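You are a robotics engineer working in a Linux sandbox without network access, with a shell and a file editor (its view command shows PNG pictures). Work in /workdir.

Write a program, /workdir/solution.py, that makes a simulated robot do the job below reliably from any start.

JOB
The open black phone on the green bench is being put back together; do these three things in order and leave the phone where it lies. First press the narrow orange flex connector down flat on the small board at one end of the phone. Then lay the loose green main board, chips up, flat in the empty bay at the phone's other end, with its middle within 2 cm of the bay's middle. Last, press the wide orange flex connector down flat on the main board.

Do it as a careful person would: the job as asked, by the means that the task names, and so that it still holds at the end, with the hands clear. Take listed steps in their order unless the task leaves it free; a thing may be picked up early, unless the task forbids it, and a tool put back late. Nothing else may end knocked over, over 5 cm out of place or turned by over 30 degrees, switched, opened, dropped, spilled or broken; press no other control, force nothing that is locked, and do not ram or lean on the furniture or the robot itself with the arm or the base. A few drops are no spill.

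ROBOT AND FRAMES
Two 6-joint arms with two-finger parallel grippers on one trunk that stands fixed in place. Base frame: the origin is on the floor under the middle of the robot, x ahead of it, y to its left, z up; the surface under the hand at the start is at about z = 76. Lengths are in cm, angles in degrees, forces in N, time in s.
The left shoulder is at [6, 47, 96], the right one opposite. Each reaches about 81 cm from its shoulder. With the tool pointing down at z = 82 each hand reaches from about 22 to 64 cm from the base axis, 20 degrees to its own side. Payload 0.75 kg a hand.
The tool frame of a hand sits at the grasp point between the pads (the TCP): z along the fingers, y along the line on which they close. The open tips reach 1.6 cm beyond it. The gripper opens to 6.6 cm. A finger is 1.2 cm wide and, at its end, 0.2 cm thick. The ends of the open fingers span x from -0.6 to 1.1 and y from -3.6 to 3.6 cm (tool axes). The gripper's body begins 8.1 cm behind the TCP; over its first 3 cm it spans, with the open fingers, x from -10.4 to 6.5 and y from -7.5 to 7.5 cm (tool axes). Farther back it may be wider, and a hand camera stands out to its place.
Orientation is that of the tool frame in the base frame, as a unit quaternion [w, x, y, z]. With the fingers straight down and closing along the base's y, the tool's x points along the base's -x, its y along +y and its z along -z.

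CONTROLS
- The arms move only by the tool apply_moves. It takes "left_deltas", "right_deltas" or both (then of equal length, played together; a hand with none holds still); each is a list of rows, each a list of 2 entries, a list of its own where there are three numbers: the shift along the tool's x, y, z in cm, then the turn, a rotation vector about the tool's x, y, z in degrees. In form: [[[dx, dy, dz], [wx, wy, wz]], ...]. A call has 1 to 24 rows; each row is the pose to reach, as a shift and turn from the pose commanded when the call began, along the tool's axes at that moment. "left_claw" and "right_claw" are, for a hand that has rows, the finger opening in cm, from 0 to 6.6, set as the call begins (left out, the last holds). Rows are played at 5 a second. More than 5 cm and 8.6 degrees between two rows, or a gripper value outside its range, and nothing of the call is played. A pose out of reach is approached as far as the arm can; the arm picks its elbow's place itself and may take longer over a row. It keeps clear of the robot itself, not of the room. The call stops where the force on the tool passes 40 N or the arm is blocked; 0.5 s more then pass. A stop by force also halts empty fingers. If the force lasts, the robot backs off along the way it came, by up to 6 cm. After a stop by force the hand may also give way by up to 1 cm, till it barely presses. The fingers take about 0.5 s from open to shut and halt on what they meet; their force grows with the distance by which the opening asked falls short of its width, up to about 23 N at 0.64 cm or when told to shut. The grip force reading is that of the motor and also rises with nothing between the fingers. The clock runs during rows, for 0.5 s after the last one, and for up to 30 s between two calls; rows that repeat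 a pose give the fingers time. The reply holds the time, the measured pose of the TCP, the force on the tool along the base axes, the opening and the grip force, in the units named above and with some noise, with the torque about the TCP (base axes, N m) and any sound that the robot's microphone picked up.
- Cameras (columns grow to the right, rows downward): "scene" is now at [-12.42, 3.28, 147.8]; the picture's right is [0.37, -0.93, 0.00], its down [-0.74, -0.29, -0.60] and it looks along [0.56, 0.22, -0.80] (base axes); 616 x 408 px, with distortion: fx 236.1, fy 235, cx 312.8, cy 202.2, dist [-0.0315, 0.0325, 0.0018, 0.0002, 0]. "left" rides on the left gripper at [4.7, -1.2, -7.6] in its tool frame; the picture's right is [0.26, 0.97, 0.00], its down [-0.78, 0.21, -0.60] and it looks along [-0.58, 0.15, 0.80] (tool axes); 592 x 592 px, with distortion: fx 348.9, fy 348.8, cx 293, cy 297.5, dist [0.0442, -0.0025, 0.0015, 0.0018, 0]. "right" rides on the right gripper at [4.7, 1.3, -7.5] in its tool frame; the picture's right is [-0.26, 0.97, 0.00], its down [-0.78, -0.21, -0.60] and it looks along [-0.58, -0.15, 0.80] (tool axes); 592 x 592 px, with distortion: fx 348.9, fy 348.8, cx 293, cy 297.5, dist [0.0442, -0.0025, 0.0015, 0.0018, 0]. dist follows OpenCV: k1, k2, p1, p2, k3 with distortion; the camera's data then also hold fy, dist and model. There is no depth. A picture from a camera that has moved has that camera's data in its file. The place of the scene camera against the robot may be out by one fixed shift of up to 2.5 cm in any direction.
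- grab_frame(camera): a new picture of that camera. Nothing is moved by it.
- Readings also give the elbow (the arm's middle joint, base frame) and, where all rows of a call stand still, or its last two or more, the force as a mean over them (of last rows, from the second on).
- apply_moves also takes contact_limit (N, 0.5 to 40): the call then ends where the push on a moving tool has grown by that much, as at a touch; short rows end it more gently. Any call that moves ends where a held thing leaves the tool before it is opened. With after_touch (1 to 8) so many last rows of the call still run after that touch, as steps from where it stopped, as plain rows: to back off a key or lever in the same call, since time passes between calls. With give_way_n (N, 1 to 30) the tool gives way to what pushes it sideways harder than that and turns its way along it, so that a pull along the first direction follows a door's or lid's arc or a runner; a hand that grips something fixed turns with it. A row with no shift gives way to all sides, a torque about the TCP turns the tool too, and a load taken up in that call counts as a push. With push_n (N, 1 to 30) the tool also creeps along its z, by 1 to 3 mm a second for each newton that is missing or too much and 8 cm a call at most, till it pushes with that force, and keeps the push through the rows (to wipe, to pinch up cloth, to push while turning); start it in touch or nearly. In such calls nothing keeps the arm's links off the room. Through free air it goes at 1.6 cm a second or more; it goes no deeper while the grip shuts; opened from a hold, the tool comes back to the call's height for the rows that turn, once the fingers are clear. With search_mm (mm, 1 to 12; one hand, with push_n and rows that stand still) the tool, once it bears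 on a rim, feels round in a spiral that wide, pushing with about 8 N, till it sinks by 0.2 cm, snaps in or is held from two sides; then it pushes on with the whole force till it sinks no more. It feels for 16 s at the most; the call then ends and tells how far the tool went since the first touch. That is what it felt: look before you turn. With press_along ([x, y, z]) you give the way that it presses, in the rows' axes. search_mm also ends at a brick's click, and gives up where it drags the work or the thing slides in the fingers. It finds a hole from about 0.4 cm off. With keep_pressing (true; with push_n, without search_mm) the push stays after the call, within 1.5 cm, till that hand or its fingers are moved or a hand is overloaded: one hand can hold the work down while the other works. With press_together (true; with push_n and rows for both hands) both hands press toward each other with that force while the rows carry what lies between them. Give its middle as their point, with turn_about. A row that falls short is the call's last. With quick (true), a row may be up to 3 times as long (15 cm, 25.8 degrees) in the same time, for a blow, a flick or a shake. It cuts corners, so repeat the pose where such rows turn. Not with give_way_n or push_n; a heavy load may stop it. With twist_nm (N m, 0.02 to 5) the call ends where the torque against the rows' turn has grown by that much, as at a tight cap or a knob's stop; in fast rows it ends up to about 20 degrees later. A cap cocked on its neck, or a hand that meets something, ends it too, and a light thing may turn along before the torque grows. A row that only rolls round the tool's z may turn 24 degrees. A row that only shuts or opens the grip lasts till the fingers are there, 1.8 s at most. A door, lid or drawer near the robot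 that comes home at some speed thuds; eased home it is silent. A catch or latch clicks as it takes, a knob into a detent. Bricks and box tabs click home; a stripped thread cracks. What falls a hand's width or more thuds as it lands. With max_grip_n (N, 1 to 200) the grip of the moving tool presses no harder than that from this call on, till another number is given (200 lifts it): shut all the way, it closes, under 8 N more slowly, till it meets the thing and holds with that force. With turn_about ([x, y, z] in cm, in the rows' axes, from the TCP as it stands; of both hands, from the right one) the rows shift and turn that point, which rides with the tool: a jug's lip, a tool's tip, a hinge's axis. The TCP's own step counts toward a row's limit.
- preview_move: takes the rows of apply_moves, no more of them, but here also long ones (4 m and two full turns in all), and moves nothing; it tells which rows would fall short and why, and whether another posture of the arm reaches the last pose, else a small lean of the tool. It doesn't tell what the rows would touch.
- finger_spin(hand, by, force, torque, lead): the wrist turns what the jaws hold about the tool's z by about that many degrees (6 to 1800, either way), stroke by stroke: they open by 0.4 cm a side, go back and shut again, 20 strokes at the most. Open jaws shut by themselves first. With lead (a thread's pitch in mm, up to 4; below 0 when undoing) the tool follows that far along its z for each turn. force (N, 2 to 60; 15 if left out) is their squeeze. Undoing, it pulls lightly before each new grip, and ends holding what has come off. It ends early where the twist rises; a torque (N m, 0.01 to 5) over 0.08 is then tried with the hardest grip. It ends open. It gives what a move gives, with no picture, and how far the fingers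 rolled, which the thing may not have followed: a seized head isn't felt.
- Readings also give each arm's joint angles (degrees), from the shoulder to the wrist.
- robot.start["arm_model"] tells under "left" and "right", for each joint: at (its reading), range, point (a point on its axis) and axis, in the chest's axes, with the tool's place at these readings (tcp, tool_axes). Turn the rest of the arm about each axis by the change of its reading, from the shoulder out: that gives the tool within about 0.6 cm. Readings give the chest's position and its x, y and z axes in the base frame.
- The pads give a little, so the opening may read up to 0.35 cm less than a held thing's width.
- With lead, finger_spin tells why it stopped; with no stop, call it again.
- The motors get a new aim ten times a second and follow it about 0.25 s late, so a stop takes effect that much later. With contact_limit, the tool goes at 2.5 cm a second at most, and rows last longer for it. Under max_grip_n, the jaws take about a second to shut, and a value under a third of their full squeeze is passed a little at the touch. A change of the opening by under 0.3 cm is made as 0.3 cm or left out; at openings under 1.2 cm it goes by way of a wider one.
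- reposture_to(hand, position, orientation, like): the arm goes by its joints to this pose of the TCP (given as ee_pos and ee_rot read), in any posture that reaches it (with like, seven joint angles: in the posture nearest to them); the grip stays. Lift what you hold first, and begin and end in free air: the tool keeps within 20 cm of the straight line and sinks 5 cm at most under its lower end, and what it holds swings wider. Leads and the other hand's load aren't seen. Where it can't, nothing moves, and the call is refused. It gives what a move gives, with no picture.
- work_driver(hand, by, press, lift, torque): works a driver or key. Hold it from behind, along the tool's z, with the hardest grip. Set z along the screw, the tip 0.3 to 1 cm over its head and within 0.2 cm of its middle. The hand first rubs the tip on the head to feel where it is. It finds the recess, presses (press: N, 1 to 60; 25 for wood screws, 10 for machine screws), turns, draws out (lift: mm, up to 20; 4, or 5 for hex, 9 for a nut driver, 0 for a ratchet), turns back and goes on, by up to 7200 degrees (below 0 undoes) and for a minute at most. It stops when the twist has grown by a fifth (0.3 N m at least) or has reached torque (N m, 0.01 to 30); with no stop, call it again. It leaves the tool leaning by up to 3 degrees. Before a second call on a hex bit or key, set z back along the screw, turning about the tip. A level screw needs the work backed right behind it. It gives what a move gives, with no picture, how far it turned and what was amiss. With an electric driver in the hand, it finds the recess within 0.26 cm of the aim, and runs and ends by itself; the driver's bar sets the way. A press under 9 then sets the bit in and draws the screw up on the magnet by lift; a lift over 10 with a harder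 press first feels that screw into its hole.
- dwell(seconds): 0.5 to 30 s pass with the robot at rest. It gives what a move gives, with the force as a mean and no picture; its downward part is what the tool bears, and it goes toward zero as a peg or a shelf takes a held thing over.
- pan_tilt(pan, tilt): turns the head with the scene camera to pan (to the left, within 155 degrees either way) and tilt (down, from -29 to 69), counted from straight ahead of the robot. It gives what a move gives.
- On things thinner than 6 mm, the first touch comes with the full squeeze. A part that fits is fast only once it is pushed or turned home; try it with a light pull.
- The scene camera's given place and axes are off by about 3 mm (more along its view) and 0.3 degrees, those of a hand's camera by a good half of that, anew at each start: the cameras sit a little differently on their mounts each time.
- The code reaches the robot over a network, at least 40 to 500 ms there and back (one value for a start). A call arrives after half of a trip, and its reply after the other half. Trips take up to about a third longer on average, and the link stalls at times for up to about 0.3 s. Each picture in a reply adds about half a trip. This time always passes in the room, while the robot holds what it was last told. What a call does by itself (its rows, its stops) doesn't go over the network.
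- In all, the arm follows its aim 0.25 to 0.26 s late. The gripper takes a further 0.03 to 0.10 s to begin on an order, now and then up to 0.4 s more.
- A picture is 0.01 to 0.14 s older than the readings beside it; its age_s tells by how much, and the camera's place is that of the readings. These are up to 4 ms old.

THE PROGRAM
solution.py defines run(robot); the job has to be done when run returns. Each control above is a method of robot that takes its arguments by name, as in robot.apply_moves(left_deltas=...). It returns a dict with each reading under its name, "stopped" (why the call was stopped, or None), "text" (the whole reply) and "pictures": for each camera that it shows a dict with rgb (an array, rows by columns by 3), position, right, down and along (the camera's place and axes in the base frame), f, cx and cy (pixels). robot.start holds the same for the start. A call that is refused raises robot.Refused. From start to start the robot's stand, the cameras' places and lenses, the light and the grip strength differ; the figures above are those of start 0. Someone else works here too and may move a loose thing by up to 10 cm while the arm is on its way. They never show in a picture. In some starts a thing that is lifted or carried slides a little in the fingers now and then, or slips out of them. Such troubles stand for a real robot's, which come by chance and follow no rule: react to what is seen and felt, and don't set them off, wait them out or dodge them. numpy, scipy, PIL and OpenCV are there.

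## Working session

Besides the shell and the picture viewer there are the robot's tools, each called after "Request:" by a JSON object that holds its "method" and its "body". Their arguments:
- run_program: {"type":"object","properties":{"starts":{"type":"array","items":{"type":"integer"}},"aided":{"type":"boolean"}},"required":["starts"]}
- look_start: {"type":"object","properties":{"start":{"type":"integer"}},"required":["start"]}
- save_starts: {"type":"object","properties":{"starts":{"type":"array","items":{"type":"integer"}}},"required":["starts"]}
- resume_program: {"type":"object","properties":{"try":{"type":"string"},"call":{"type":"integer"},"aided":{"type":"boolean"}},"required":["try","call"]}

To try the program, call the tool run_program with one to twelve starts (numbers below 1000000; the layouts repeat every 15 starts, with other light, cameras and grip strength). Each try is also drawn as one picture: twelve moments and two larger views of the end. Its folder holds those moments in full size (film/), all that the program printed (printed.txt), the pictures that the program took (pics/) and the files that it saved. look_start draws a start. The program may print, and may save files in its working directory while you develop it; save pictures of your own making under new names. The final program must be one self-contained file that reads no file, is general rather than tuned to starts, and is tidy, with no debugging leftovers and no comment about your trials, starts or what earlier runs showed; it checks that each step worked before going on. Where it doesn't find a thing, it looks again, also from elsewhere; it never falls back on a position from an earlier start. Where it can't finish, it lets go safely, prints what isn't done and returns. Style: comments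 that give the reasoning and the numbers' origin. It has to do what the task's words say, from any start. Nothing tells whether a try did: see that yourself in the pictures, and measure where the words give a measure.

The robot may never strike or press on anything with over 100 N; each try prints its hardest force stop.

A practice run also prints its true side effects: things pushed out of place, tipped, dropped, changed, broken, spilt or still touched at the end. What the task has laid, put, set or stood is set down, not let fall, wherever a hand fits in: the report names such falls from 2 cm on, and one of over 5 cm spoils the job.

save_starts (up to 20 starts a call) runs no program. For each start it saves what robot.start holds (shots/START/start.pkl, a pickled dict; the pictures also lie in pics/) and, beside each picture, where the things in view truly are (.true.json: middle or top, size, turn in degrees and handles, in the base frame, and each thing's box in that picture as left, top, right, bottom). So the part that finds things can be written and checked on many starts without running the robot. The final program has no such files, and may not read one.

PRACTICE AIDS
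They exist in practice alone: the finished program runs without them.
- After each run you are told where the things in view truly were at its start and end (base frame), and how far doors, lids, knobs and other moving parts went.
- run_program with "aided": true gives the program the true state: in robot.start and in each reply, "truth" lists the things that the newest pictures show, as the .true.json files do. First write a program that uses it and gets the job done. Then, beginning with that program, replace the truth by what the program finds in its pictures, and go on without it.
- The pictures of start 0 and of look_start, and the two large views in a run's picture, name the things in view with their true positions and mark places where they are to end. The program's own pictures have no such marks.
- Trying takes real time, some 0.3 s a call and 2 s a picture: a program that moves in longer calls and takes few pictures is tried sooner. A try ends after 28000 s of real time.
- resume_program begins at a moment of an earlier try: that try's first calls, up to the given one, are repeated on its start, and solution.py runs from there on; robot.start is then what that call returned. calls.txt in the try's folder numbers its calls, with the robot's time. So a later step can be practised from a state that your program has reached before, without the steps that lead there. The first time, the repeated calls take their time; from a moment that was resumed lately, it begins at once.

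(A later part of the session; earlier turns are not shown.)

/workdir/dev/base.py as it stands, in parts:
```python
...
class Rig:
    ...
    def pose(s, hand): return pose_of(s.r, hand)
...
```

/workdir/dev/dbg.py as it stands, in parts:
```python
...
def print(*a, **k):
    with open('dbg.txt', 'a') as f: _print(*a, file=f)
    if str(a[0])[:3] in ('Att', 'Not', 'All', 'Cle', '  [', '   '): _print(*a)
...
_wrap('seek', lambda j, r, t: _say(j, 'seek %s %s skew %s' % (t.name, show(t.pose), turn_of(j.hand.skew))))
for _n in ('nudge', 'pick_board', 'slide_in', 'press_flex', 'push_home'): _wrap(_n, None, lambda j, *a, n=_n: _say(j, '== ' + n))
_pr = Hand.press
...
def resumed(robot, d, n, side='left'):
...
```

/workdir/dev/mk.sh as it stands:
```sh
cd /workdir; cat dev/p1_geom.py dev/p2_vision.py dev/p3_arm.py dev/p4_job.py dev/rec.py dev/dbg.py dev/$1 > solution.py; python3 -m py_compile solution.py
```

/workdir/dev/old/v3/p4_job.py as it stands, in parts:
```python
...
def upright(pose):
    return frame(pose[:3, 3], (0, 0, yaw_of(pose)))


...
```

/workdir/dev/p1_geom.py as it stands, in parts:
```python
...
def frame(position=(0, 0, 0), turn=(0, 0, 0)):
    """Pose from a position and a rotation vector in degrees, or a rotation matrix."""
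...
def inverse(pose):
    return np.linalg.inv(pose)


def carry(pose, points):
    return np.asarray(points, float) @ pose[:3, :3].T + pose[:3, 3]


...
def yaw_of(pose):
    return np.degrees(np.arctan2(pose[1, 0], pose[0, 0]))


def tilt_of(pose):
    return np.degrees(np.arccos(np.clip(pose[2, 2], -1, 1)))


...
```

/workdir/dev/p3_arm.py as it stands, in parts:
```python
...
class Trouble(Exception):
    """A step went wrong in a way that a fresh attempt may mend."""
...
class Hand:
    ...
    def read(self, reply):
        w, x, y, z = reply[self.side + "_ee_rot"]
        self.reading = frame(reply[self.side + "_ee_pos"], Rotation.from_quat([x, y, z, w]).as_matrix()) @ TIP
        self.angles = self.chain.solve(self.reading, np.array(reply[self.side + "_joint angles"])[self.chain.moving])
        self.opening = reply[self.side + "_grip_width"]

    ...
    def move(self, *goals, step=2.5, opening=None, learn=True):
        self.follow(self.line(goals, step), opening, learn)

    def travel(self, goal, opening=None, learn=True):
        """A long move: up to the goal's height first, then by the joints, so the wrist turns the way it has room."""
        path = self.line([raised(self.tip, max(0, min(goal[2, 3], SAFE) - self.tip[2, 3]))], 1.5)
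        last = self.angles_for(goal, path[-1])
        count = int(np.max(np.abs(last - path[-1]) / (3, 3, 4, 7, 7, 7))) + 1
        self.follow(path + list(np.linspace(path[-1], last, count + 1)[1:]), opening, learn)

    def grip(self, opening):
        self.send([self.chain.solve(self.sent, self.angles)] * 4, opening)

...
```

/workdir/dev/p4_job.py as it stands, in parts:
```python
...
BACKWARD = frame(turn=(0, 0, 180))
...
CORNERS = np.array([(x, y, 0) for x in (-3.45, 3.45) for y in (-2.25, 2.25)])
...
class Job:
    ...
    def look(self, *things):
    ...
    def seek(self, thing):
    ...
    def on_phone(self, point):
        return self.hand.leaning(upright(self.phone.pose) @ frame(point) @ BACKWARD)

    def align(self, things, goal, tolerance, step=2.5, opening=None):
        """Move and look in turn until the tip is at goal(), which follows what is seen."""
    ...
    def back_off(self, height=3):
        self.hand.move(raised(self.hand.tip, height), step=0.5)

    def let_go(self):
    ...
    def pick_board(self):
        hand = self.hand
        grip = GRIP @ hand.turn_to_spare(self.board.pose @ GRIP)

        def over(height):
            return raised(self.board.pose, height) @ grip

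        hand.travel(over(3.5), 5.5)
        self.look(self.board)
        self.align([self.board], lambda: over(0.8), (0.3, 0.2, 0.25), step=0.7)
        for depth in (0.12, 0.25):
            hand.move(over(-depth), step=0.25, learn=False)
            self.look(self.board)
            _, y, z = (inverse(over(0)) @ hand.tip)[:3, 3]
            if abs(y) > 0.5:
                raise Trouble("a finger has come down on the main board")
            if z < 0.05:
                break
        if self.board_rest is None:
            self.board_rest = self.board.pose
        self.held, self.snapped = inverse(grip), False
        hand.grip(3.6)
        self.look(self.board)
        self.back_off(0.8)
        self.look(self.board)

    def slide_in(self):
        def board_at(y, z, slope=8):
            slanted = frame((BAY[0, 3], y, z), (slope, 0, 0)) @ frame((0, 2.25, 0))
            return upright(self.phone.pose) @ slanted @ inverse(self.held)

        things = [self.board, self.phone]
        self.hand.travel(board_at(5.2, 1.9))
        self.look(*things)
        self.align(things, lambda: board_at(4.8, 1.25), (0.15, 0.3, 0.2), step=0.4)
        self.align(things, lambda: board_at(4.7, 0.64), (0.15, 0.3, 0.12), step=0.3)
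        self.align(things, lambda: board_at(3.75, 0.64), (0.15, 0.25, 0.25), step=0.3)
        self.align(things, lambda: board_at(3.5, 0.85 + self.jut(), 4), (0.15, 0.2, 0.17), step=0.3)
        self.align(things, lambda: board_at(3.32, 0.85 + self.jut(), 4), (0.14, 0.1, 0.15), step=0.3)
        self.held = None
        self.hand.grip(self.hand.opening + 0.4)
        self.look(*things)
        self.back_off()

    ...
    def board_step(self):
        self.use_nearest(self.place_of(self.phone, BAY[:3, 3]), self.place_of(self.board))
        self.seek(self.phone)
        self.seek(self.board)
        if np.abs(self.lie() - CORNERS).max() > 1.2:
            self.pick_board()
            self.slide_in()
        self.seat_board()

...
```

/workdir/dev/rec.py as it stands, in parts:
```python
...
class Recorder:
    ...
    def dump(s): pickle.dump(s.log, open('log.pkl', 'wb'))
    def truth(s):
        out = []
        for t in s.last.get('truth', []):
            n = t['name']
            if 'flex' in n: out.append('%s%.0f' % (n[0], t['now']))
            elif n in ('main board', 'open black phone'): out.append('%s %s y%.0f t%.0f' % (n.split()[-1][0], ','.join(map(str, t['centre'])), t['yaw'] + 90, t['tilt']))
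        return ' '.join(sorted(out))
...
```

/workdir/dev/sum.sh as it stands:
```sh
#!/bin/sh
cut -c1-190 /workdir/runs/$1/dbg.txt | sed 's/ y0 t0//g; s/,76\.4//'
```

```bash
cd /workdir && python3 - <<'E'
import re
p='dev/p4_job.py'; s=open(p).read()
old=s[s.index("        for depth in (0.12, 0.25):"):s.index("        if self.board_rest is None:")]
new='''        for depth in (0.12, 0.25):
            hand.move(over(-depth), step=0.25, learn=False)
            self.look(self.board)
            _, y, z = (inverse(over(0)) @ hand.tip)[:3, 3]
            if abs(y) > 0.5 or z < 0.05:
                break
        if abs(y) > 0.5 or z > 0.22:
            self.back_off()
            if tilt_of(self.board.pose) > 10:
                self.draw_out()
            raise Trouble("the fingers didn't get down beside the main board")
'''
s=s.replace(old,new)
s=s.replace('''    def slide_in(self):''','''    def draw_out(self):
        side = np.sign(self.board.pose[2, 1])

        def over(height, drawn=0):
            spot = frame(carry(self.board.pose, (0, 1.6 * side, 0.3)), (0, 0, yaw_of(self.board.pose)))
            return spot @ frame((0, side * drawn, height)) @ BACKWARD

        self.align([self.board], lambda: over(0.8), 0.3, opening=0)
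        self.hand.move(over(-1.4), over(-1.4, 2), step=0.2, learn=False)
        self.back_off()

    def slide_in(self):''')
open(p,'w').write(s)
p='dev/dbg.py'; s=open(p).read()
s=s.replace("('nudge', 'pick_board',","('draw_out', 'nudge', 'pick_board',")
open(p,'w').write(s)
E
cat > dev/f3.py <<'E'
DROPS = [(-0.3, 7.6, 0), (-0.6, 10.75, 0), (-0.6, 8.6, 0)]
def run(robot):
    job, rb = resumed(robot, '024_start17', 30)
    try:
        h = job.hand
        h.sag = np.array([0, -0.9, 0.6, 0, 0, 0])
        job.seek(job.phone); job.seek(job.board); job.pick_board()
        for x, y, yaw in DROPS:
            goal = lambda y=y: upright(job.phone.pose) @ frame((x, y, 2.1), (4, 0, yaw)) @ inverse(job.held)
            h.travel(goal(7)); job.look(job.board, job.phone); job.align([job.board], goal, (0.3, 0.12, 0.3), step=0.4)
            h.grip(5.2); job.held = None; job.back_off(); job.look()
            print('    DROP', x, y, rb.truth())
            for attempt in range(4):
                try:
                    job.let_go(); job.seek(job.phone); job.seek(job.board); job.pick_board(); print('    picked', rb.truth()); break
                except Trouble as t: print('    trouble', t, rb.truth())
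            else: break
    finally: rb.dump()
E
sh dev/mk.sh f3.py
```

```text
(no output)
```

Request:
{"method": "resume_program", "body": {"try": "024_start17", "call": 30, "aided": true}}

```text
start 17: the program ran to its end; ended at 400 s after 187 calls; force stops 0; side effects: phone main is still touched; phone main doesn't lie flat; picture: runs/027_start17/film.png
truly, at the start (base frame, cm): narrow flex connector middle [39.0, -8.5, 76.8], turned to 22.0 degrees (shut 0.0, open 100.0); main board middle [37.0, 14.0, 77.4], turned -90.0 degrees; main board bay top [38.0, 3.6, 76.3], turned -89.0 degrees; wide flex connector middle [38.1, 1.7, 76.9], turned to 24.0 degrees (shut 0.0, open 100.0); alcohol dabber pot middle [48.5, 22.5, 78.6], turned -90.0 degrees; opening pick middle [48.9, 30.1, 76.1], turned 10.0 degrees; charging board middle [37.4, -9.1, 76.5], turned -90.0 degrees; opening pick middle [49.8, 33.7, 76.1], turned -40.0 degrees; ceramic soldering tile middle [37.0, 14.0, 76.6], turned -90.0 degrees; open black phone middle [38.0, -2.0, 76.4], turned -90.0 degrees; opening pick middle [49.4, 37.0, 76.1], turned -90.0 degrees; board brush middle [57.4, 30.3, 76.4], turned -10.0 degrees; screw tray middle [43.3, 44.6, 76.9], turned -90.0 degrees; warmer dial middle [55.5, -9.5, 79.8], turned to 0.0 degrees (shut 0.0, open 270.0); warmer switch middle [56.1, -14.8, 79.8], turned to -11.0 degrees (shut -11.0, open 11.0); flux jar lid middle [50.0, -27.0, 78.8], turned -90.0 degrees
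truly, at the end (base frame, cm): narrow flex connector middle [40.1, -11.4, 76.6], turned to 1.7 degrees (shut 0.0, open 100.0); main board middle [38.7, 3.3, 78.1], turned -86.0 degrees; main board bay top [39.0, 0.7, 76.3], turned -88.0 degrees; wide flex connector middle [39.1, -1.2, 76.9], turned to 23.8 degrees (shut 0.0, open 100.0); open black phone middle [39.1, -4.9, 76.4], turned -90.0 degrees; power key middle [42.9, -2.9, 76.4], slid to -0.0 (shut 0.0, open 0.1); ceramic soldering tile middle [37.3, 14.4, 76.6], turned -91.0 degrees; charging board middle [38.5, -12.0, 76.5], turned -90.0 degrees; bench drawer middle [46.3, -4.2, 65.9], slid to 0.0 (shut 0.0, open 32.0); alcohol dabber pot middle [48.5, 22.5, 78.6], turned -90.0 degrees; flux swab middle [39.1, -31.0, 76.3], turned -4.0 degrees; warmer dial middle [55.5, -9.5, 79.8], turned to 0.0 degrees (shut 0.0, open 270.0); flux jar lid middle [50.0, -27.0, 78.8], turned -90.0 degrees; warmer switch middle [56.1, -14.8, 79.8], turned to -11.0 degrees (shut -11.0, open 11.0); flux jar middle [50.0, -27.0, 77.5], turned -90.0 degrees; screen warmer middle [63.0, -7.0, 80.5], turned -90.0 degrees
truly, parts that move: narrow flex connector turns from 0 (shut) to 100 (open) degrees: 22 at the start, 1.4 to 22 on the way, 1.7 at the end; wide flex connector turns from 0 (shut) to 100 (open) degrees: 24 at the start, 23.8 to 24 on the way, 23.8 at the end; warmer dial turns from 0 (shut) to 270 (open) degrees: 0 at the start, 0 to 0 on the way, 0 at the end; warmer switch turns from -11 (shut) to 11 (open) degrees: -11 at the start, -11 to -11 on the way, -11 at the end; bench drawer slides from 0 (shut) to 320 (open) mm: 0 at the start, 0 to 0 on the way, 0 at the end; power key slides from 0 (shut) to 1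 (open) mm: -0 at the start, -0 to -0 on the way, -0 at the end
    DROP -0.3 7.6 b 37.7,5.9,77.0 y-1 t0 n1 p 38.0,-2.0,76.4 y0 t0 w24
    picked b 37.7,6.0,77.7 y-1 t0 n1 p 38.0,-2.0,76.4 y0 t0 w24
    DROP -0.6 10.75 b 37.2,8.3,77.1 y0 t24 n1 p 38.0,-2.0,76.4 y0 t0 w24
    trouble the left hand doesn't get to its place b 37.2,8.3,77.1 y0 t24 n2 p 38.0,-2.0,76.4 y0 t0 w24
    trouble the fingers didn't get down beside the main board b 37.4,9.2,77.4 y1 t0 n2 p 38.2,-2.4,76.4 y0 t0 w24
    picked b 37.4,9.2,78.1 y2 t1 n2 p 38.2,-2.4,76.4 y0 t0 w24
    DROP -0.6 8.6 b 37.6,6.4,76.8 y0 t17 n2 p 38.2,-2.4,76.4 y0 t0 w24
    trouble the fingers didn't get down beside the main board b 38.4,4.2,76.9 y1 t18 n2 p 39.0,-4.5,76.4 y0 t0 w24
    trouble the main board isn't between the fingers b 38.4,4.0,76.9 y4 t18 n2 p 39.0,-4.5,76.4 y0 t0 w24
  [197] STOPPED stopped in row 2 (left hand): the held thing left the tool; the commanded pose is now the measured one
    trouble the left arm was stopped: stopped in row 2 (left hand): the held thing left the tool; the commanded pose is now the measured one b 38.6,3.5,77.0 y4 t20 n2 p 39.1,-4.9,76.4 y0 t0 w24
    picked b 38.7,3.3,78.1 y4 t22 n2 p 39.1,-4.9,76.4 y0 t0 w24
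```

```bash
cd /workdir && sh dev/sum.sh 027_start17 | sed 's/ n[0-9] / /; s/ w2[0-9]//' | tail -n +8
```

```text
44 108s look held 4.40 [-0.06 -0.03 -0. ] [-0.04 0.27 -0.17] | b 36.9,14.2,78.1 p 38.0,-2.0
46 112s look tip [-3.23 7.03 1.75] edge [-0.82 4.73 1.57] [4.31 0.18 -0.78] | b 37.3,5.0,77.9 y-1 t4 p 38.0,-2.0
48 114s look miss [-0.09 -0.16 0.25 -0.25 -0.18 -0.04] held 4.40 [-0.06 -0.03 0. ] [-0.06 0.25 -0.2 ] | b 37.8,5.8,77.9 y0 t4 p 38.0,-2.0
54 120s look miss [0.06 -0.07 0.14 -0.32 -0.04 -0.04] held 4.40 [-0.06 -0.03 0. ] [-0.12 0.22 -0.21] | b 37.7,5.7,78.1 y0 t4 p 38.0,-2.0
57 124s look tipB [-2.45 0.23 2.79] | b 37.7,5.9,77.0 y-1 t0 p 38.0,-2.0
    DROP -0.3 7.6 b 37.7,5.9,77.0 y-1 t0 p 38.0,-2.0
59 129s seek phone [38.31 -1.56 75.84] [0. -0. 4.28] skew [-2.06 1.82 0.03] | b 37.7,5.9,77.0 y-1 t0 p 38.0,-2.0
61 133s seek main board [37.84 6.34 76.56] [-0.38 -0.34 3.9 ] skew [-2.06 1.82 0.03] | b 37.7,5.9,77.0 y-1 t0 p 38.0,-2.0
61 133s == pick_board | b 37.7,5.9,77.0 y-1 t0 p 38.0,-2.0
63 136s look tipB [-2.38 -0.21 3.48] | b 37.7,5.9,77.0 y-1 t0 p 38.0,-2.0
65 139s look miss [0.02 0.1 -0. 0.16 0.03 0.19] | b 37.7,5.9,77.0 y-1 t0 p 38.0,-2.0
67 142s look tipB [-2.43 -0. -0.05] | b 37.7,5.9,77.0 y-1 t0 p 38.0,-2.0
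69 144s look held 4.40 [-0.05 -0.03 -0.07] [-0.5 0.12 -0.56] | b 37.7,5.9,77.1 y-1 t1 p 38.0,-2.0
71 146s look held 4.40 [-0.05 -0.03 -0.07] [-0.53 0.08 -0.56] | b 37.7,6.0,77.7 y-1 t0 p 38.0,-2.0
    picked b 37.7,6.0,77.7 y-1 t0 p 38.0,-2.0
73 149s look tip [-3.4 6.88 1.95] edge [-0.98 4.58 1.85] [4.37 -0.03 -0.72] | b 37.1,4.8,78.1 y-1 t4 p 38.0,-2.0
75 153s look miss [-0.11 0.08 0.06 0.24 0. 0.04] held 4.40 [-0.05 -0.03 -0.07] [-0.55 0.13 -0.56] | b 37.2,8.7,78.2 y-1 t4 p 38.0,-2.0
78 158s look tipB [-2.61 0.27 2.9 ] | b 37.2,8.3,77.1 y0 t24 p 38.0,-2.0
    DROP -0.6 10.75 b 37.2,8.3,77.1 y0 t24 p 38.0,-2.0
80 163s seek phone [38.34 -1.5 75.78] [-0. 0. 4.38] skew [-2.23 2.14 0.02] | b 37.2,8.3,77.1 y0 t24 p 38.0,-2.0
82 168s seek main board [37.47 8.86 76.66] [23.91 0.29 5.36] skew [-2.23 2.14 0.02] | b 37.2,8.3,77.1 y0 t24 p 38.0,-2.0
82 168s == pick_board | b 37.2,8.3,77.1 y0 t24 p 38.0,-2.0
84 172s look tipB [-2.14 1.25 3.45] | b 37.2,8.3,77.1 y0 t24 p 38.0,-2.0
86 175s look miss [-0.2 0.15 -0.34 0.22 0.2 0.2 ] | b 37.2,8.3,77.1 y0 t24 p 38.0,-2.0
88 177s look miss [-0.2 0.15 -0.34 0.47 0.23 0.22] | b 37.2,8.3,77.1 y0 t24 p 38.0,-2.0
90 180s look miss [-0.19 0.14 -0.34 0.43 0.45 0.16] | b 37.2,8.3,77.1 y0 t24 p 38.0,-2.0
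92 182s look miss [-0.18 0.12 -0.36 -0.29 0.51 0.21] | b 37.2,8.3,77.1 y0 t24 p 38.0,-2.0
94 184s look miss [-0.17 0.12 -0.32 0.39 0.28 -0.19] | b 37.2,8.3,77.1 y0 t24 p 38.0,-2.0
96 187s look miss [-0.17 0.12 -0.32 0.25 0.29 -0.09] | b 37.2,8.3,77.1 y0 t24 p 38.0,-2.0
98 189s look miss [-0.17 0.11 -0.31 0.26 0.48 -0.04] | b 37.2,8.3,77.1 y0 t24 p 38.0,-2.0
100 192s look miss [-0.15 0.1 -0.32 0.24 0.33 -0.11] | b 37.2,8.3,77.1 y0 t24 p 38.0,-2.0
    trouble the left hand doesn't get to its place b 37.2,8.3,77.1 y0 t24 p 38.0,-2.0
103 199s seek phone [38.32 -1.49 75.8 ] [0. -0. 4.42] skew [-2.22 2.06 0.03] | b 37.2,8.3,77.1 y0 t24 p 38.0,-2.0
105 204s seek main board [37.42 8.87 76.65] [23.72 0.32 5.27] skew [-2.22 2.06 0.03] | b 37.2,8.3,77.1 y0 t24 p 38.0,-2.0
105 204s == pick_board | b 37.2,8.3,77.1 y0 t24 p 38.0,-2.0
107 208s look tipB [-2.32 1.24 3.37] | b 37.2,8.3,77.1 y0 t24 p 38.0,-2.0
109 211s look miss [-0.05 -0.01 -0.12 -0.04 0.15 0.14] | b 37.2,8.3,77.1 y0 t24 p 38.0,-2.1
111 215s look tipB [-2.3 0.12 0.88] | b 37.2,8.3,77.1 y0 t24 p 38.1,-2.3
113 218s look tipB [-2.26 0.1 0.87] | b 37.2,8.3,77.1 y0 t24 p 38.1,-2.3
114 222s == draw_out | b 37.2,8.3,77.1 y0 t24 p 38.2,-2.4
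116 224s look miss [0.44 -0.3 0.07 0.21 0.27 1.75] | b 37.2,8.3,77.1 y0 t24 p 38.2,-2.4
118 226s look miss [-0.01 -0.19 -0.04 -0.14 -0.14 -0.04] | b 37.2,8.3,77.1 y0 t24 p 38.2,-2.4
    trouble the fingers didn't get down beside the main board b 37.4,9.2,77.4 y1 t0 p 38.2,-2.4
123 242s seek phone [38.54 -1.87 75.77] [0. 0. 4.45] skew [-2.1 2.09 0.02] | b 37.4,9.2,77.4 y1 t0 p 38.2,-2.4
125 246s seek main board [37.59 9.54 76.91] [-0.55 -0.93 6.17] skew [-2.1 2.09 0.02] | b 37.4,9.2,77.4 y1 t0 p 38.2,-2.4
125 246s == pick_board | b 37.4,9.2,77.4 y1 t0 p 38.2,-2.4
127 250s look tipB [-2.44 -0.3 3.24] | b 37.4,9.2,77.4 y1 t0 p 38.2,-2.4
129 253s look miss [0.15 -0.09 0.15 -0.12 -0.3 -0.12] | b 37.4,9.2,77.4 y1 t0 p 38.2,-2.4
131 255s look tipB [-2.51 -0.03 0.01] | b 37.4,9.2,77.4 y1 t0 p 38.2,-2.4
133 258s look held 4.40 [0.04 -0.03 -0.04] [-0.73 0.28 -0.83] | b 37.4,9.1,77.4 y2 t1 p 38.2,-2.4
135 260s look held 4.40 [0.04 -0.03 -0.04] [-0.76 0.26 -0.82] | b 37.4,9.2,78.1 y2 t1 p 38.2,-2.4
    picked b 37.4,9.2,78.1 y2 t1 p 38.2,-2.4
137 263s look tip [-3.56 6.94 2.11] edge [-1.05 4.64 1.97] [4.19 0.33 -0.69] | b 37.2,4.5,78.2 y-1 t4 p 38.2,-2.4
139 267s look miss [-0.05 0.06 0.08 -0.06 0.17 0.01] held 4.40 [0.04 -0.03 -0.04] [-0.76 0.25 -0.82] | b 37.6,6.2,78.1 y0 t4 p 38.2,-2.4
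142 272s look tipB [-2.53 0.16 3.05] | b 37.6,6.4,76.8 y0 t17 p 38.2,-2.4
    DROP -0.6 8.6 b 37.6,6.4,76.8 y0 t17 p 38.2,-2.4
144 276s seek phone [38.54 -1.82 75.78] [-0. 0. 4.38] skew [-2.27 2.17 0.02] | b 37.6,6.4,76.8 y0 t17 p 38.2,-2.4
146 280s seek main board [37.81 6.89 76.38] [-16.92 -1.33 5.52] skew [-2.27 2.17 0.02] | b 37.6,6.4,76.8 y0 t17 p 38.2,-2.4
146 280s == pick_board | b 37.6,6.4,76.8 y0 t17 p 38.2,-2.4
148 284s look tipB [-2.87 -1.18 3.11] | b 37.6,6.4,76.8 y0 t17 p 38.2,-2.4
150 287s look miss [-0.1 0.2 -0.39 0.53 0.65 -0.05] | b 37.6,6.4,76.8 y0 t17 p 38.2,-2.4
152 289s look miss [-0.06 0.12 -0.38 0.4 0.36 0.11] | b 37.6,6.4,76.8 y0 t17 p 38.2,-2.4
154 292s look miss [-0.07 0.09 -0.36 0.37 0.32 0.14] | b 37.6,6.4,76.8 y0 t17 p 38.2,-2.4
156 294s look miss [-0.02 0.07 -0.3 0.24 -0.01 -0.06] | b 37.6,6.4,76.8 y0 t17 p 38.2,-2.4
158 296s look miss [-0.04 0.11 -0.23 0.14 -0.06 -0.01] | b 37.6,6.4,76.8 y0 t17 p 38.2,-2.4
160 299s look tipB [-2.38 -0.59 0.5 ] | b 37.6,6.4,76.8 y0 t17 p 38.2,-2.4
161 302s == draw_out | b 37.6,6.4,76.8 y0 t17 p 38.2,-2.4
163 305s look miss [-0.34 -0.63 0.7 -0.65 -0.65 -1.32] | b 37.6,6.4,76.8 y0 t17 p 38.2,-2.4
165 307s look miss [-0.04 -0.03 0.12 -0.08 -0.13 0.03] | b 37.6,6.4,76.8 y0 t17 p 38.2,-2.4
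    trouble the fingers didn't get down beside the main board b 38.4,4.2,76.9 y1 t18 p 39.0,-4.5
170 320s seek phone [39.52 -3.85 75.75] [-0. -0. 4.77] skew [-2.52 2.08 0.03] | b 38.4,4.2,76.9 y1 t18 p 39.0,-4.5
172 325s seek main board [38.75 4.8 76.39] [-16.88 -1.29 6.03] skew [-2.52 2.08 0.03] | b 38.4,4.2,76.9 y1 t18 p 39.0,-4.5
172 325s == pick_board | b 38.4,4.2,76.9 y1 t18 p 39.0,-4.5
174 329s look tipB [-2.61 -1.18 3.23] | b 38.4,4.2,76.9 y1 t18 p 39.0,-4.5
176 331s look miss [-0. -0.02 0.08 0.18 0.08 -0.32] | b 38.4,4.2,76.9 y1 t18 p 39.0,-4.5
178 334s look tipB [-2.58 -0.06 0.2 ] | b 38.4,4.2,76.9 y1 t18 p 39.0,-4.5
180 336s look tipB [-2.51 -0.05 0.2 ] | b 38.4,4.2,76.9 y1 t18 p 39.0,-4.5
    trouble the main board isn't between the fingers b 38.4,4.0,76.9 y4 t18 p 39.0,-4.5
186 348s seek phone [39.51 -3.92 75.77] [0. -0. 4.76] skew [-2.1 2.05 0.02] | b 38.4,4.0,76.9 y4 t18 p 39.0,-4.5
188 352s seek main board [38.65 4.32 76.48] [-17.86 -0.54 8.42] skew [-2.1 2.05 0.02] | b 38.4,4.0,76.9 y4 t18 p 39.0,-4.5
188 352s == pick_board | b 38.4,4.0,76.9 y4 t18 p 39.0,-4.5
190 357s look tipB [-2.89 -1.35 3.17] | b 38.4,4.0,76.9 y4 t18 p 39.0,-4.5
192 360s look miss [0.28 -0.01 0.03 -0.23 -0.42 0.28] | b 38.4,4.0,76.9 y4 t18 p 39.0,-4.5
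194 362s look tipB [-2.51 -0.01 0.13] | b 38.4,4.0,76.9 y4 t18 p 39.0,-4.5
196 365s look tipB [-2.44 -0.08 0.12] | b 38.4,4.0,76.9 y4 t18 p 39.0,-4.5
  [197] STOPPED stopped in row 2 (left hand): the held thing left the tool; the commanded pose is now the measured one
    trouble the left arm was stopped: stopped in row 2 (left hand): the held thing left the tool; the commanded pose is now the measured one b 38.6,3.5,77.0 y4 t20 p 39.1,-4.9 
201 376s seek phone [39.52 -4.3 75.8 ] [0. -0. 4.83] skew [-1.98 1.89 0.02] | b 38.6,3.5,77.0 y4 t20 p 39.1,-4.9
203 380s seek main board [38.87 3.77 76.58] [-19.89 -0.65 8.41] skew [-1.98 1.89 0.02] | b 38.6,3.5,77.0 y4 t20 p 39.1,-4.9
203 380s == pick_board | b 38.6,3.5,77.0 y4 t20 p 39.1,-4.9
205 384s look tipB [-2.95 -1.53 3.07] | b 38.6,3.5,77.0 y4 t20 p 39.1,-4.9
207 387s look miss [0.16 -0.08 0.32 -0.34 -0.28 0.13] | b 38.6,3.5,77.0 y4 t20 p 39.1,-4.9
209 390s look miss [0.14 -0.01 0.1 -0.27 -0.18 0.25] | b 38.6,3.5,77.0 y4 t20 p 39.1,-4.9
211 392s look tipB [-2.45 -0.23 0.12] | b 38.6,3.5,77.0 y4 t20 p 39.1,-4.9
213 395s look tipB [-2.47 -0.21 0.1 ] | b 38.6,3.5,77.0 y4 t20 p 39.1,-4.9
215 397s look held 4.40 [0.14 -0.03 -0.04] [-1.51 -0.33 -0.17] | b 38.8,3.3,77.2 y4 t22 p 39.1,-4.9
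217 400s look held 4.40 [0.14 -0.04 -0.03] [-1.58 -0.35 -0.17] | b 38.7,3.3,78.1 y4 t22 p 39.1,-4.9
    picked b 38.7,3.3,78.1 y4 t22 p 39.1,-4.9
```

```bash
cd /workdir && python3 - <<'E'
p='dev/p4_job.py'; s=open(p).read()
s=s.replace('''            self.back_off()
            if tilt_of(self.board.pose) > 10:
                self.draw_out()
''','')
old=s[s.index("    def draw_out(self):"):s.index("    def slide_in(self):")]
new='''    def draw_out(self):
        uphill = np.sign(self.board.pose[2, 1])

        def over(height, drawn=0):
            spot = frame(carry(self.board.pose, (0, -1.6 * uphill, 0.3)), (0, 0, yaw_of(self.board.pose)))
            return spot @ frame((0, uphill * drawn, height)) @ BACKWARD

        self.align([self.board], lambda: over(1.5), 0.4, opening=0)
        self.align([self.board], lambda: over(0.4), 0.25, step=0.4)
        self.hand.move(over(-0.4), over(-0.3, 1.4), step=0.15, learn=False)
        self.back_off()

'''
s=s.replace(old,new)
open(p,'w').write(s)
E
cat > dev/f3.py <<'E'
DROPS = [(-0.6, 8.5, 0), (-0.6, 10.75, 0), (-0.6, 8.6, 0)]
def run(robot):
    job, rb = resumed(robot, '024_start17', 30)
    try:
        h = job.hand
        h.sag = np.array([0, -0.9, 0.6, 0, 0, 0])
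        job.seek(job.phone); job.seek(job.board); job.pick_board()
        for x, y, yaw in DROPS:
            goal = lambda y=y: upright(job.phone.pose) @ frame((x, y, 2.1), (4, 0, yaw)) @ inverse(job.held)
            h.travel(goal(7)); job.look(job.board, job.phone); job.align([job.board], goal, (0.3, 0.12, 0.3), step=0.4)
            h.grip(5.2); job.held = None; job.back_off(); job.look()
            print('    DROP', x, y, rb.truth())
            for attempt in range(3):
                try:
                    job.let_go(); job.seek(job.phone); job.seek(job.board)
                    if tilt_of(job.board.pose) > 12:
                        job.draw_out(); job.seek(job.board); print('    drawn', rb.truth())
                    job.pick_board(); print('    picked', rb.truth()); break
                except Trouble as t: print('    trouble', t, rb.truth())
            else: break
    finally: rb.dump()
E
sh dev/mk.sh f3.py
```

```text
(no output)
```

Request:
{"method": "resume_program", "body": {"try": "024_start17", "call": 30, "aided": true}}

```text
start 17: the program crashed; ended at 156 s after 49 calls; force stops 0; side effects: none; picture: runs/028_start17/film.png
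truly, at the start (base frame, cm): narrow flex connector middle [39.0, -8.5, 76.8], turned to 22.0 degrees (shut 0.0, open 100.0); main board middle [37.0, 14.0, 77.4], turned -90.0 degrees; main board bay top [38.0, 3.6, 76.3], turned -89.0 degrees; wide flex connector middle [38.1, 1.7, 76.9], turned to 24.0 degrees (shut 0.0, open 100.0); alcohol dabber pot middle [48.5, 22.5, 78.6], turned -90.0 degrees; opening pick middle [48.9, 30.1, 76.1], turned 10.0 degrees; charging board middle [37.4, -9.1, 76.5], turned -90.0 degrees; opening pick middle [49.8, 33.7, 76.1], turned -40.0 degrees; ceramic soldering tile middle [37.0, 14.0, 76.6], turned -90.0 degrees; open black phone middle [38.0, -2.0, 76.4], turned -90.0 degrees; opening pick middle [49.4, 37.0, 76.1], turned -90.0 degrees; board brush middle [57.4, 30.3, 76.4], turned -10.0 degrees; screw tray middle [43.3, 44.6, 76.9], turned -90.0 degrees; warmer dial middle [55.5, -9.5, 79.8], turned to 0.0 degrees (shut 0.0, open 270.0); warmer switch middle [56.1, -14.8, 79.8], turned to -11.0 degrees (shut -11.0, open 11.0); flux jar lid middle [50.0, -27.0, 78.8], turned -90.0 degrees
truly, at the end (base frame, cm): narrow flex connector middle [39.0, -8.7, 76.6], turned to 1.4 degrees (shut 0.0, open 100.0); main board middle [37.6, 6.6, 77.1], turned -103.0 degrees; main board bay top [38.1, 3.5, 76.3], turned -89.0 degrees; wide flex connector middle [38.2, 1.6, 76.9], turned to 24.0 degrees (shut 0.0, open 100.0); ceramic soldering tile middle [37.1, 13.7, 76.6], turned -89.0 degrees; open black phone middle [38.0, -2.1, 76.4], turned -90.0 degrees; charging board middle [37.4, -9.2, 76.5], turned -90.0 degrees; bench drawer middle [46.3, -4.2, 65.9], slid to 0.0 (shut 0.0, open 32.0); alcohol dabber pot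 middle [48.5, 22.5, 78.6], turned -90.0 degrees; flux swab middle [39.1, -31.0, 76.3], turned -4.0 degrees; warmer dial middle [55.5, -9.5, 79.8], turned to 0.0 degrees (shut 0.0, open 270.0); flux jar lid middle [50.0, -27.0, 78.8], turned -90.0 degrees; flux jar middle [50.0, -27.0, 77.5], turned -90.0 degrees; warmer switch middle [56.1, -14.8, 79.8], turned to -11.0 degrees (shut -11.0, open 11.0); cell tester middle [63.0, 15.5, 77.2], turned -90.0 degrees; screen warmer middle [63.0, -7.0, 80.5], turned -90.0 degrees
truly, parts that move: narrow flex connector turns from 0 (shut) to 100 (open) degrees: 22 at the start, 1.4 to 22 on the way, 1.4 at the end; wide flex connector turns from 0 (shut) to 100 (open) degrees: 24 at the start, 24 to 24 on the way, 24 at the end; warmer dial turns from 0 (shut) to 270 (open) degrees: 0 at the start, 0 to 0 on the way, 0 at the end; warmer switch turns from -11 (shut) to 11 (open) degrees: -11 at the start, -11 to -11 on the way, -11 at the end; bench drawer slides from 0 (shut) to 320 (open) mm: 0 at the start, 0 to 0 on the way, 0 at the end; power key slides from 0 (shut) to 1 (open) mm: -0 at the start, -0 to -0 on the way, -0 at the end
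    DROP -0.6 8.5 b 37.4,6.6,77.2 y-1 t5 n1 p 38.0,-2.0,76.4 y0 t0 w24
    picked b 37.6,6.6,78.1 y-1 t4 n1 p 38.0,-2.1,76.4 y0 t0 w24
  [79] STOPPED stopped in row 4 (left hand): the held thing left the tool; the commanded pose is now the measured one
Traceback (most recent call last):
  File "solution.py", line 1016, in run
    h.travel(goal(7)); job.look(job.board, job.phone); job.align([job.board], goal, (0.3, 0.12, 0.3), step=0.4)
                                                       ~~~~~~~~~^^^^^^^^^^^^^^^^^^^^^^^^^^^^^^^^^^^^^^^^^^^^^^^
  File "solution.py", line 972, in _align
    try: _al(self, things, goal, *a, **k)
         ~~~^^^^^^^^^^^^^^^^^^^^^^^^^^^^^
  File "solution.py", line 688, in align
    self.hand.move(goal(), step=step, opening=opening)
    ~~~~~~~~~~~~~~^^^^^^^^^^^^^^^^^^^^^^^^^^^^^^^^^^^^
  File "solution.py", line 508, in move
    self.follow(self.line(goals, step), opening, learn)
    ~~~~~~~~~~~^^^^^^^^^^^^^^^^^^^^^^^^^^^^^^^^^^^^^^^^
  File "solution.py", line 491, in follow
    self.send(rows + [rows[-1]] * 2 + [path[-1] + self.sag], opening)
    ~~~~~~~~~^^^^^^^^^^^^^^^^^^^^^^^^^^^^^^^^^^^^^^^^^^^^^^^^^^^^^^^^
  File "solution.py", line 476, in send
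    raise Trouble(f"the {self.side} arm was stopped: {reply['stopped']}")
<run_path>.Trouble: the left arm was stopped: stopped in row 4 (left hand): the held thing left the tool; the commanded pose is now the measured one
```

```bash
cd /workdir && cat > dev/f3.py <<'E'
DROPS = [(-0.6, 8.55, -8), (-0.6, 10.75, 8), (-0.6, 8.4, -8)]
def run(robot):
    job, rb = resumed(robot, '024_start17', 30)
    try:
        h = job.hand
        h.sag = np.array([0, -0.9, 0.6, 0, 0, 0])
        job.seek(job.phone); job.seek(job.board); job.pick_board()
        for x, y, slope in DROPS:
            try:
                goal = lambda y=y, z=1.8: upright(job.phone.pose) @ frame((x, y, z), (slope, 0, 0)) @ inverse(job.held)
                h.travel(goal(7, 2.1)); job.look(job.board, job.phone); job.align([job.board], goal, (0.3, 0.12, 0.3), step=0.4)
            except Trouble as t: print('    trouble', t)
            h.grip(5.2); job.held = None; job.back_off(); job.look()
            print('    DROP', x, y, rb.truth())
            for attempt in range(3):
                try:
                    job.let_go(); job.seek(job.phone); job.seek(job.board)
                    if tilt_of(job.board.pose) > 12:
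                        job.draw_out(); job.seek(job.board); print('    drawn', rb.truth())
                    job.pick_board(); print('    picked', rb.truth()); break
                except Trouble as t: print('    trouble', t, rb.truth())
            else: break
    finally: rb.dump()
E
sh dev/mk.sh f3.py
```

```text
(no output)
```

Request:
{"method": "resume_program", "body": {"try": "024_start17", "call": 30, "aided": true}}

```text
start 17: the program ran to its end; ended at 290 s after 115 calls; force stops 0; side effects: phone main doesn't lie flat; picture: runs/029_start17/film.png
truly, at the start (base frame, cm): narrow flex connector middle [39.0, -8.5, 76.8], turned to 22.0 degrees (shut 0.0, open 100.0); main board middle [37.0, 14.0, 77.4], turned -90.0 degrees; main board bay top [38.0, 3.6, 76.3], turned -89.0 degrees; wide flex connector middle [38.1, 1.7, 76.9], turned to 24.0 degrees (shut 0.0, open 100.0); alcohol dabber pot middle [48.5, 22.5, 78.6], turned -90.0 degrees; opening pick middle [48.9, 30.1, 76.1], turned 10.0 degrees; charging board middle [37.4, -9.1, 76.5], turned -90.0 degrees; opening pick middle [49.8, 33.7, 76.1], turned -40.0 degrees; ceramic soldering tile middle [37.0, 14.0, 76.6], turned -90.0 degrees; open black phone middle [38.0, -2.0, 76.4], turned -90.0 degrees; opening pick middle [49.4, 37.0, 76.1], turned -90.0 degrees; board brush middle [57.4, 30.3, 76.4], turned -10.0 degrees; screw tray middle [43.3, 44.6, 76.9], turned -90.0 degrees; warmer dial middle [55.5, -9.5, 79.8], turned to 0.0 degrees (shut 0.0, open 270.0); warmer switch middle [56.1, -14.8, 79.8], turned to -11.0 degrees (shut -11.0, open 11.0); flux jar lid middle [50.0, -27.0, 78.8], turned -90.0 degrees
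truly, at the end (base frame, cm): narrow flex connector middle [39.0, -8.8, 76.6], turned to 1.6 degrees (shut 0.0, open 100.0); main board middle [36.9, 10.0, 77.1], turned -90.0 degrees; ceramic soldering tile middle [36.8, 15.8, 76.6], turned -90.0 degrees; open black phone middle [38.1, -2.2, 76.4], turned -91.0 degrees; charging board middle [37.4, -9.3, 76.5], turned -91.0 degrees; bench drawer middle [46.3, -4.2, 65.9], slid to 0.0 (shut 0.0, open 32.0); flux swab middle [39.1, -31.0, 76.3], turned -4.0 degrees; flux jar lid middle [50.0, -27.0, 78.8], turned -90.0 degrees; flux jar middle [50.0, -27.0, 77.5], turned -90.0 degrees; warmer dial middle [55.5, -9.5, 79.8], turned to 0.0 degrees (shut 0.0, open 270.0); cell tester middle [63.0, 15.5, 77.2], turned -90.0 degrees; board brush middle [57.4, 30.3, 76.4], turned -10.0 degrees; warmer switch middle [56.1, -14.8, 79.8], turned to -11.0 degrees (shut -11.0, open 11.0); screen warmer middle [63.0, -7.0, 80.5], turned -90.0 degrees; screen warmer plug middle [69.0, -28.8, 86.5], turned -180.0 degrees; screen warmer cord middle [68.3, -23.9, 78.1]
truly, parts that move: narrow flex connector turns from 0 (shut) to 100 (open) degrees: 22 at the start, 1.4 to 22 on the way, 1.6 at the end; wide flex connector turns from 0 (shut) to 100 (open) degrees: 24 at the start, 23.8 to 24 on the way, 23.8 at the end; warmer dial turns from 0 (shut) to 270 (open) degrees: 0 at the start, 0 to 0 on the way, 0 at the end; warmer switch turns from -11 (shut) to 11 (open) degrees: -11 at the start, -11 to -11 on the way, -11 at the end; bench drawer slides from 0 (shut) to 320 (open) mm: 0 at the start, 0 to 0 on the way, 0 at the end; power key slides from 0 (shut) to 1 (open) mm: -0 at the start, -0 to -0 on the way, -0 at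 the end
  [45] STOPPED stopped in row 7 (left hand): the held thing left the tool; the commanded pose is now the measured one
    trouble the left arm was stopped: stopped in row 7 (left hand): the held thing left the tool; the commanded pose is now the measured one
    DROP -0.6 8.55 b 37.3,10.1,77.4 y2 t0 n1 p 38.0,-2.0,76.4 y0 t0 w24
    picked b 37.3,10.1,77.9 y2 t0 n1 p 38.0,-2.0,76.4 y0 t0 w24
    DROP -0.6 10.75 b 37.1,8.3,77.1 y0 t25 n1 p 38.0,-2.0,76.4 y0 t0 w24
    drawn b 37.1,8.9,77.1 y0 t25 n1 p 38.0,-2.0,76.4 y0 t0 w24
    trouble the left hand doesn't get to its place b 37.1,8.9,77.1 y0 t25 n2 p 38.0,-2.0,76.4 y0 t0 w24
    drawn b 37.0,9.6,77.1 y0 t25 n2 p 38.0,-2.0,76.4 y0 t0 w24
    trouble the fingers didn't get down beside the main board b 37.0,9.6,77.1 y0 t25 n2 p 38.1,-2.2,76.4 y-1 t0 w24
    drawn b 36.9,10.0,77.1 y0 t24 n2 p 38.1,-2.2,76.4 y-1 t0 w24
    trouble the fingers didn't get down beside the main board b 36.9,10.0,77.1 y0 t24 n2 p 38.1,-2.2,76.4 y-1 t0 w24
```

```bash
cd /workdir && python3 - <<'E'
p='dev/p4_job.py'; s=open(p).read()
old=s[s.index("    def draw_out(self):"):s.index("    def slide_in(self):")]
new='''    def wedged(self):
        corners = carry(inverse(self.phone.pose) @ self.board.pose, CORNERS)
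        x, y, _ = corners[np.argsort(corners[:, 2])[:2]].mean(axis=0)
        return tilt_of(self.board.pose) > 12 and abs(x) < 4 and 8 < y < 12

    def draw_out(self):
        lie = inverse(self.phone.pose) @ self.board.pose
        x, y, z = carry(lie, (0, 1.6 * np.sign(lie[2, 1]), 0.3))
        depth, stroke = (1.1, 1.6) if y > lie[1, 3] else (0.3, 1.1)
        self.align([self.board], lambda: self.on_phone((x, y, z + 0.8)), 0.3, opening=0)
        self.hand.move(self.on_phone((x, y, depth)), self.on_phone((x, y + stroke, depth)), step=0.2, learn=False)
        self.back_off()

'''
s=s.replace(old,new)
s=s.replace('''        self.seek(self.board)
        if np.abs(self.lie()''','''        self.seek(self.board)
        if self.wedged():
            self.draw_out()
            self.seek(self.board)
        if np.abs(self.lie()''')
open(p,'w').write(s)
E
sed -i 's/if tilt_of(job.board.pose) > 12:/if job.wedged():/' dev/f3.py; sed -i 's/^DROPS.*/DROPS = [(-0.6, 8.55, -8), (-0.6, 10.75, 8), (-0.6, 8.4, -8), (-0.1, 7.5, 12)]/' dev/f3.py
sh dev/mk.sh f3.py
```

```text
(no output)
```

Request:
{"method": "resume_program", "body": {"try": "024_start17", "call": 30, "aided": true}}

```text
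start 17: the program ran to its end; ended at 259 s after 114 calls; force stops 0; side effects: phone main is still touched; phone main doesn't lie flat; picture: runs/030_start17/film.png
truly, at the start (base frame, cm): narrow flex connector middle [39.0, -8.5, 76.8], turned to 22.0 degrees (shut 0.0, open 100.0); main board middle [37.0, 14.0, 77.4], turned -90.0 degrees; main board bay top [38.0, 3.6, 76.3], turned -89.0 degrees; wide flex connector middle [38.1, 1.7, 76.9], turned to 24.0 degrees (shut 0.0, open 100.0); alcohol dabber pot middle [48.5, 22.5, 78.6], turned -90.0 degrees; opening pick middle [48.9, 30.1, 76.1], turned 10.0 degrees; charging board middle [37.4, -9.1, 76.5], turned -90.0 degrees; opening pick middle [49.8, 33.7, 76.1], turned -40.0 degrees; ceramic soldering tile middle [37.0, 14.0, 76.6], turned -90.0 degrees; open black phone middle [38.0, -2.0, 76.4], turned -90.0 degrees; opening pick middle [49.4, 37.0, 76.1], turned -90.0 degrees; board brush middle [57.4, 30.3, 76.4], turned -10.0 degrees; screw tray middle [43.3, 44.6, 76.9], turned -90.0 degrees; warmer dial middle [55.5, -9.5, 79.8], turned to 0.0 degrees (shut 0.0, open 270.0); warmer switch middle [56.1, -14.8, 79.8], turned to -11.0 degrees (shut -11.0, open 11.0); flux jar lid middle [50.0, -27.0, 78.8], turned -90.0 degrees
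truly, at the end (base frame, cm): narrow flex connector middle [38.9, -8.3, 76.6], turned to 1.5 degrees (shut 0.0, open 100.0); main board middle [38.3, 5.5, 77.6], turned -89.0 degrees; main board bay top [38.2, 3.9, 76.3], turned -90.0 degrees; wide flex connector middle [38.2, 2.0, 76.9], turned to 23.9 degrees (shut 0.0, open 100.0); open black phone middle [38.1, -1.7, 76.4], turned -91.0 degrees; power key middle [42.0, 0.1, 76.4], slid to -0.0 (shut 0.0, open 0.1); ceramic soldering tile middle [37.1, 13.5, 76.6], turned -90.0 degrees; charging board middle [37.3, -8.8, 76.5], turned -91.0 degrees; bench drawer middle [46.3, -4.2, 65.9], slid to 0.0 (shut 0.0, open 32.0); alcohol dabber pot middle [48.5, 22.5, 78.6], turned -90.0 degrees; flux swab middle [39.1, -31.0, 76.3], turned -4.0 degrees; warmer dial middle [55.5, -9.5, 79.8], turned to 0.0 degrees (shut 0.0, open 270.0); flux jar lid middle [50.0, -27.0, 78.8], turned -90.0 degrees; flux jar middle [50.0, -27.0, 77.5], turned -90.0 degrees; warmer switch middle [56.1, -14.8, 79.8], turned to -11.0 degrees (shut -11.0, open 11.0); cell tester middle [63.0, 15.5, 77.2], turned -90.0 degrees
truly, parts that move: narrow flex connector turns from 0 (shut) to 100 (open) degrees: 22 at the start, 1.4 to 22 on the way, 1.5 at the end; wide flex connector turns from 0 (shut) to 100 (open) degrees: 24 at the start, 23.9 to 24 on the way, 23.9 at the end; warmer dial turns from 0 (shut) to 270 (open) degrees: 0 at the start, 0 to 0 on the way, 0 at the end; warmer switch turns from -11 (shut) to 11 (open) degrees: -11 at the start, -11 to -11 on the way, -11 at the end; bench drawer slides from 0 (shut) to 320 (open) mm: 0 at the start, 0 to 0 on the way, 0 at the end; power key slides from 0 (shut) to 1 (open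) mm: -0 at the start, -0 to -0 on the way, -0 at the end
  [54] STOPPED stopped in row 7 (left hand): the held thing left the tool; the commanded pose is now the measured one
    trouble the left arm was stopped: stopped in row 7 (left hand): the held thing left the tool; the commanded pose is now the measured one
    DROP -0.6 8.55 b 36.9,11.6,77.4 y2 t0 n1 p 38.0,-2.0,76.4 y0 t0 w24
    picked b 37.1,11.5,78.1 y1 t0 n1 p 38.0,-2.0,76.4 y0 t0 w24
    DROP -0.6 10.75 b 37.1,8.7,77.4 y0 t0 n1 p 38.0,-2.0,76.4 y0 t0 w24
    picked b 37.2,8.8,78.2 y0 t0 n1 p 38.0,-2.0,76.4 y0 t0 w24
    DROP -0.6 8.4 b 37.1,6.5,77.2 y0 t5 n1 p 38.0,-2.0,76.4 y0 t0 w24
    picked b 37.1,6.5,77.8 y0 t6 n1 p 38.0,-1.8,76.4 y-1 t0 w24
    DROP -0.1 7.5 b 38.1,5.5,76.9 y1 t10 n2 p 38.0,-1.8,76.4 y-1 t0 w24
    picked b 38.3,5.5,77.6 y1 t7 n2 p 38.1,-1.7,76.4 y-1 t0 w24
```

```bash
cd /workdir && head -3 runs/027_start17/calls.txt; sed -n '140,144p' runs/027_start17/calls.txt | cut -c1-150; tail -1 runs/027_start17/calls.txt | cut -c1-150; grep -B1 DROP runs/029_start17/dbg.txt | cut -c1-150
```

```text
1 12.8 s apply_moves
2 14.8 s apply_moves
3 20.3 s apply_moves
140 268.5 s apply_moves
141 271.5 s apply_moves
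142 271.8 s grab_frame
143 275.6 s apply_moves
144 275.9 s grab_frame
217 399.8 s grab_frame
48 115s look tipB [-3.92 -8.7 2.85] | b 37.3,10.1,77.4 y2 t0 n1 p 38.0,-2.0,76.4 y0 t0 w24
    DROP -0.6 8.55 b 37.3,10.1,77.4 y2 t0 n1 p 38.0,-2.0,76.4 y0 t0 w24
--
69 152s look tipB [-2.51 0.58 2.98] | b 37.1,8.3,77.1 y0 t25 n1 p 38.0,-2.0,76.4 y0 t0 w24
    DROP -0.6 10.75 b 37.1,8.3,77.1 y0 t25 n1 p 38.0,-2.0,76.4 y0 t0 w24
```

```bash
cd /workdir && cat > dev/f4.py <<'E'
SRC = ('027_start17', 142)
def run(robot):
    job, rb = resumed(robot, *SRC)
    try:
        h = job.hand
        h.sag = np.array([0, -0.9, 0.6, 0, 0, 0])
        for attempt in range(4):
            try:
                job.let_go(); job.board_step(); print('    done', rb.truth()); break
            except Trouble as t: print('    trouble', t, rb.truth())
    finally: rb.dump()
E
sh dev/mk.sh f4.py
```

```text
(no output)
```

Request:
{"method": "resume_program", "body": {"try": "027_start17", "call": 142, "aided": true}}

```text
start 17: the program ran to its end; ended at 449 s after 100 calls; force stops 0; side effects: solder tile is still touched; picture: runs/031_start17/film.png
truly, at the start (base frame, cm): narrow flex connector middle [39.0, -8.5, 76.8], turned to 22.0 degrees (shut 0.0, open 100.0); main board middle [37.0, 14.0, 77.4], turned -90.0 degrees; main board bay top [38.0, 3.6, 76.3], turned -89.0 degrees; wide flex connector middle [38.1, 1.7, 76.9], turned to 24.0 degrees (shut 0.0, open 100.0); alcohol dabber pot middle [48.5, 22.5, 78.6], turned -90.0 degrees; opening pick middle [48.9, 30.1, 76.1], turned 10.0 degrees; charging board middle [37.4, -9.1, 76.5], turned -90.0 degrees; opening pick middle [49.8, 33.7, 76.1], turned -40.0 degrees; ceramic soldering tile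 middle [37.0, 14.0, 76.6], turned -90.0 degrees; open black phone middle [38.0, -2.0, 76.4], turned -90.0 degrees; opening pick middle [49.4, 37.0, 76.1], turned -90.0 degrees; board brush middle [57.4, 30.3, 76.4], turned -10.0 degrees; screw tray middle [43.3, 44.6, 76.9], turned -90.0 degrees; warmer dial middle [55.5, -9.5, 79.8], turned to 0.0 degrees (shut 0.0, open 270.0); warmer switch middle [56.1, -14.8, 79.8], turned to -11.0 degrees (shut -11.0, open 11.0); flux jar lid middle [50.0, -27.0, 78.8], turned -90.0 degrees
truly, at the end (base frame, cm): narrow flex connector middle [40.0, -8.6, 76.6], turned to 1.8 degrees (shut 0.0, open 100.0); main board middle [40.0, 4.5, 77.0], turned -83.0 degrees; main board bay top [39.2, 3.6, 76.3], turned -90.0 degrees; wide flex connector middle [39.3, 1.7, 76.9], turned to 26.9 degrees (shut 0.0, open 100.0); open black phone middle [39.1, -2.0, 76.4], turned -91.0 degrees; power key middle [43.0, -0.2, 76.4], slid to -0.0 (shut 0.0, open 0.1); ceramic soldering tile middle [39.0, 11.7, 76.6], turned -83.0 degrees; charging board middle [38.3, -9.1, 76.5], turned -91.0 degrees; bench drawer middle [46.3, -4.2, 65.9], slid to 0.0 (shut 0.0, open 32.0); alcohol dabber pot middle [48.5, 22.5, 78.6], turned -90.0 degrees; warmer dial middle [55.5, -9.5, 79.8], turned to 0.0 degrees (shut 0.0, open 270.0); flux swab middle [39.1, -31.0, 76.3], turned -4.0 degrees; flux jar lid middle [50.0, -27.0, 78.8], turned -90.0 degrees; warmer switch middle [56.1, -14.8, 79.8], turned to -11.0 degrees (shut -11.0, open 11.0); flux jar middle [50.0, -27.0, 77.5], turned -90.0 degrees; screen warmer middle [63.0, -7.0, 80.5], turned -90.0 degrees
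truly, parts that move: narrow flex connector turns from 0 (shut) to 100 (open) degrees: 22 at the start, 1.4 to 22 on the way, 1.8 at the end; wide flex connector turns from 0 (shut) to 100 (open) degrees: 24 at the start, 23.5 to 26.9 on the way, 26.9 at the end; warmer dial turns from 0 (shut) to 270 (open) degrees: 0 at the start, 0 to 0 on the way, 0 at the end; warmer switch turns from -11 (shut) to 11 (open) degrees: -11 at the start, -11 to -11 on the way, -11 at the end; bench drawer slides from 0 (shut) to 320 (open) mm: 0 at the start, 0 to 0 on the way, 0 at the end; power key slides from 0 (shut) to 1 (open) mm: -0 at the start, -0 to -0 on the way, -0 at the end
    trouble the left hand doesn't get to its place b 37.8,6.7,76.9 y2 t17 n2 p 38.2,-2.0,76.4 y0 t0 w24
    trouble the left hand doesn't get to its place b 39.3,5.5,77.6 y9 t33 n2 p 38.6,-1.9,76.4 y-1 t0 w24
    trouble the fingers didn't get down beside the main board b 39.9,4.7,77.0 y7 t0 n2 p 39.0,-1.8,76.4 y-1 t0 w27
    trouble the fingers didn't get down beside the main board b 40.0,4.5,77.0 y7 t0 n2 p 39.1,-2.0,76.4 y-1 t0 w27
```

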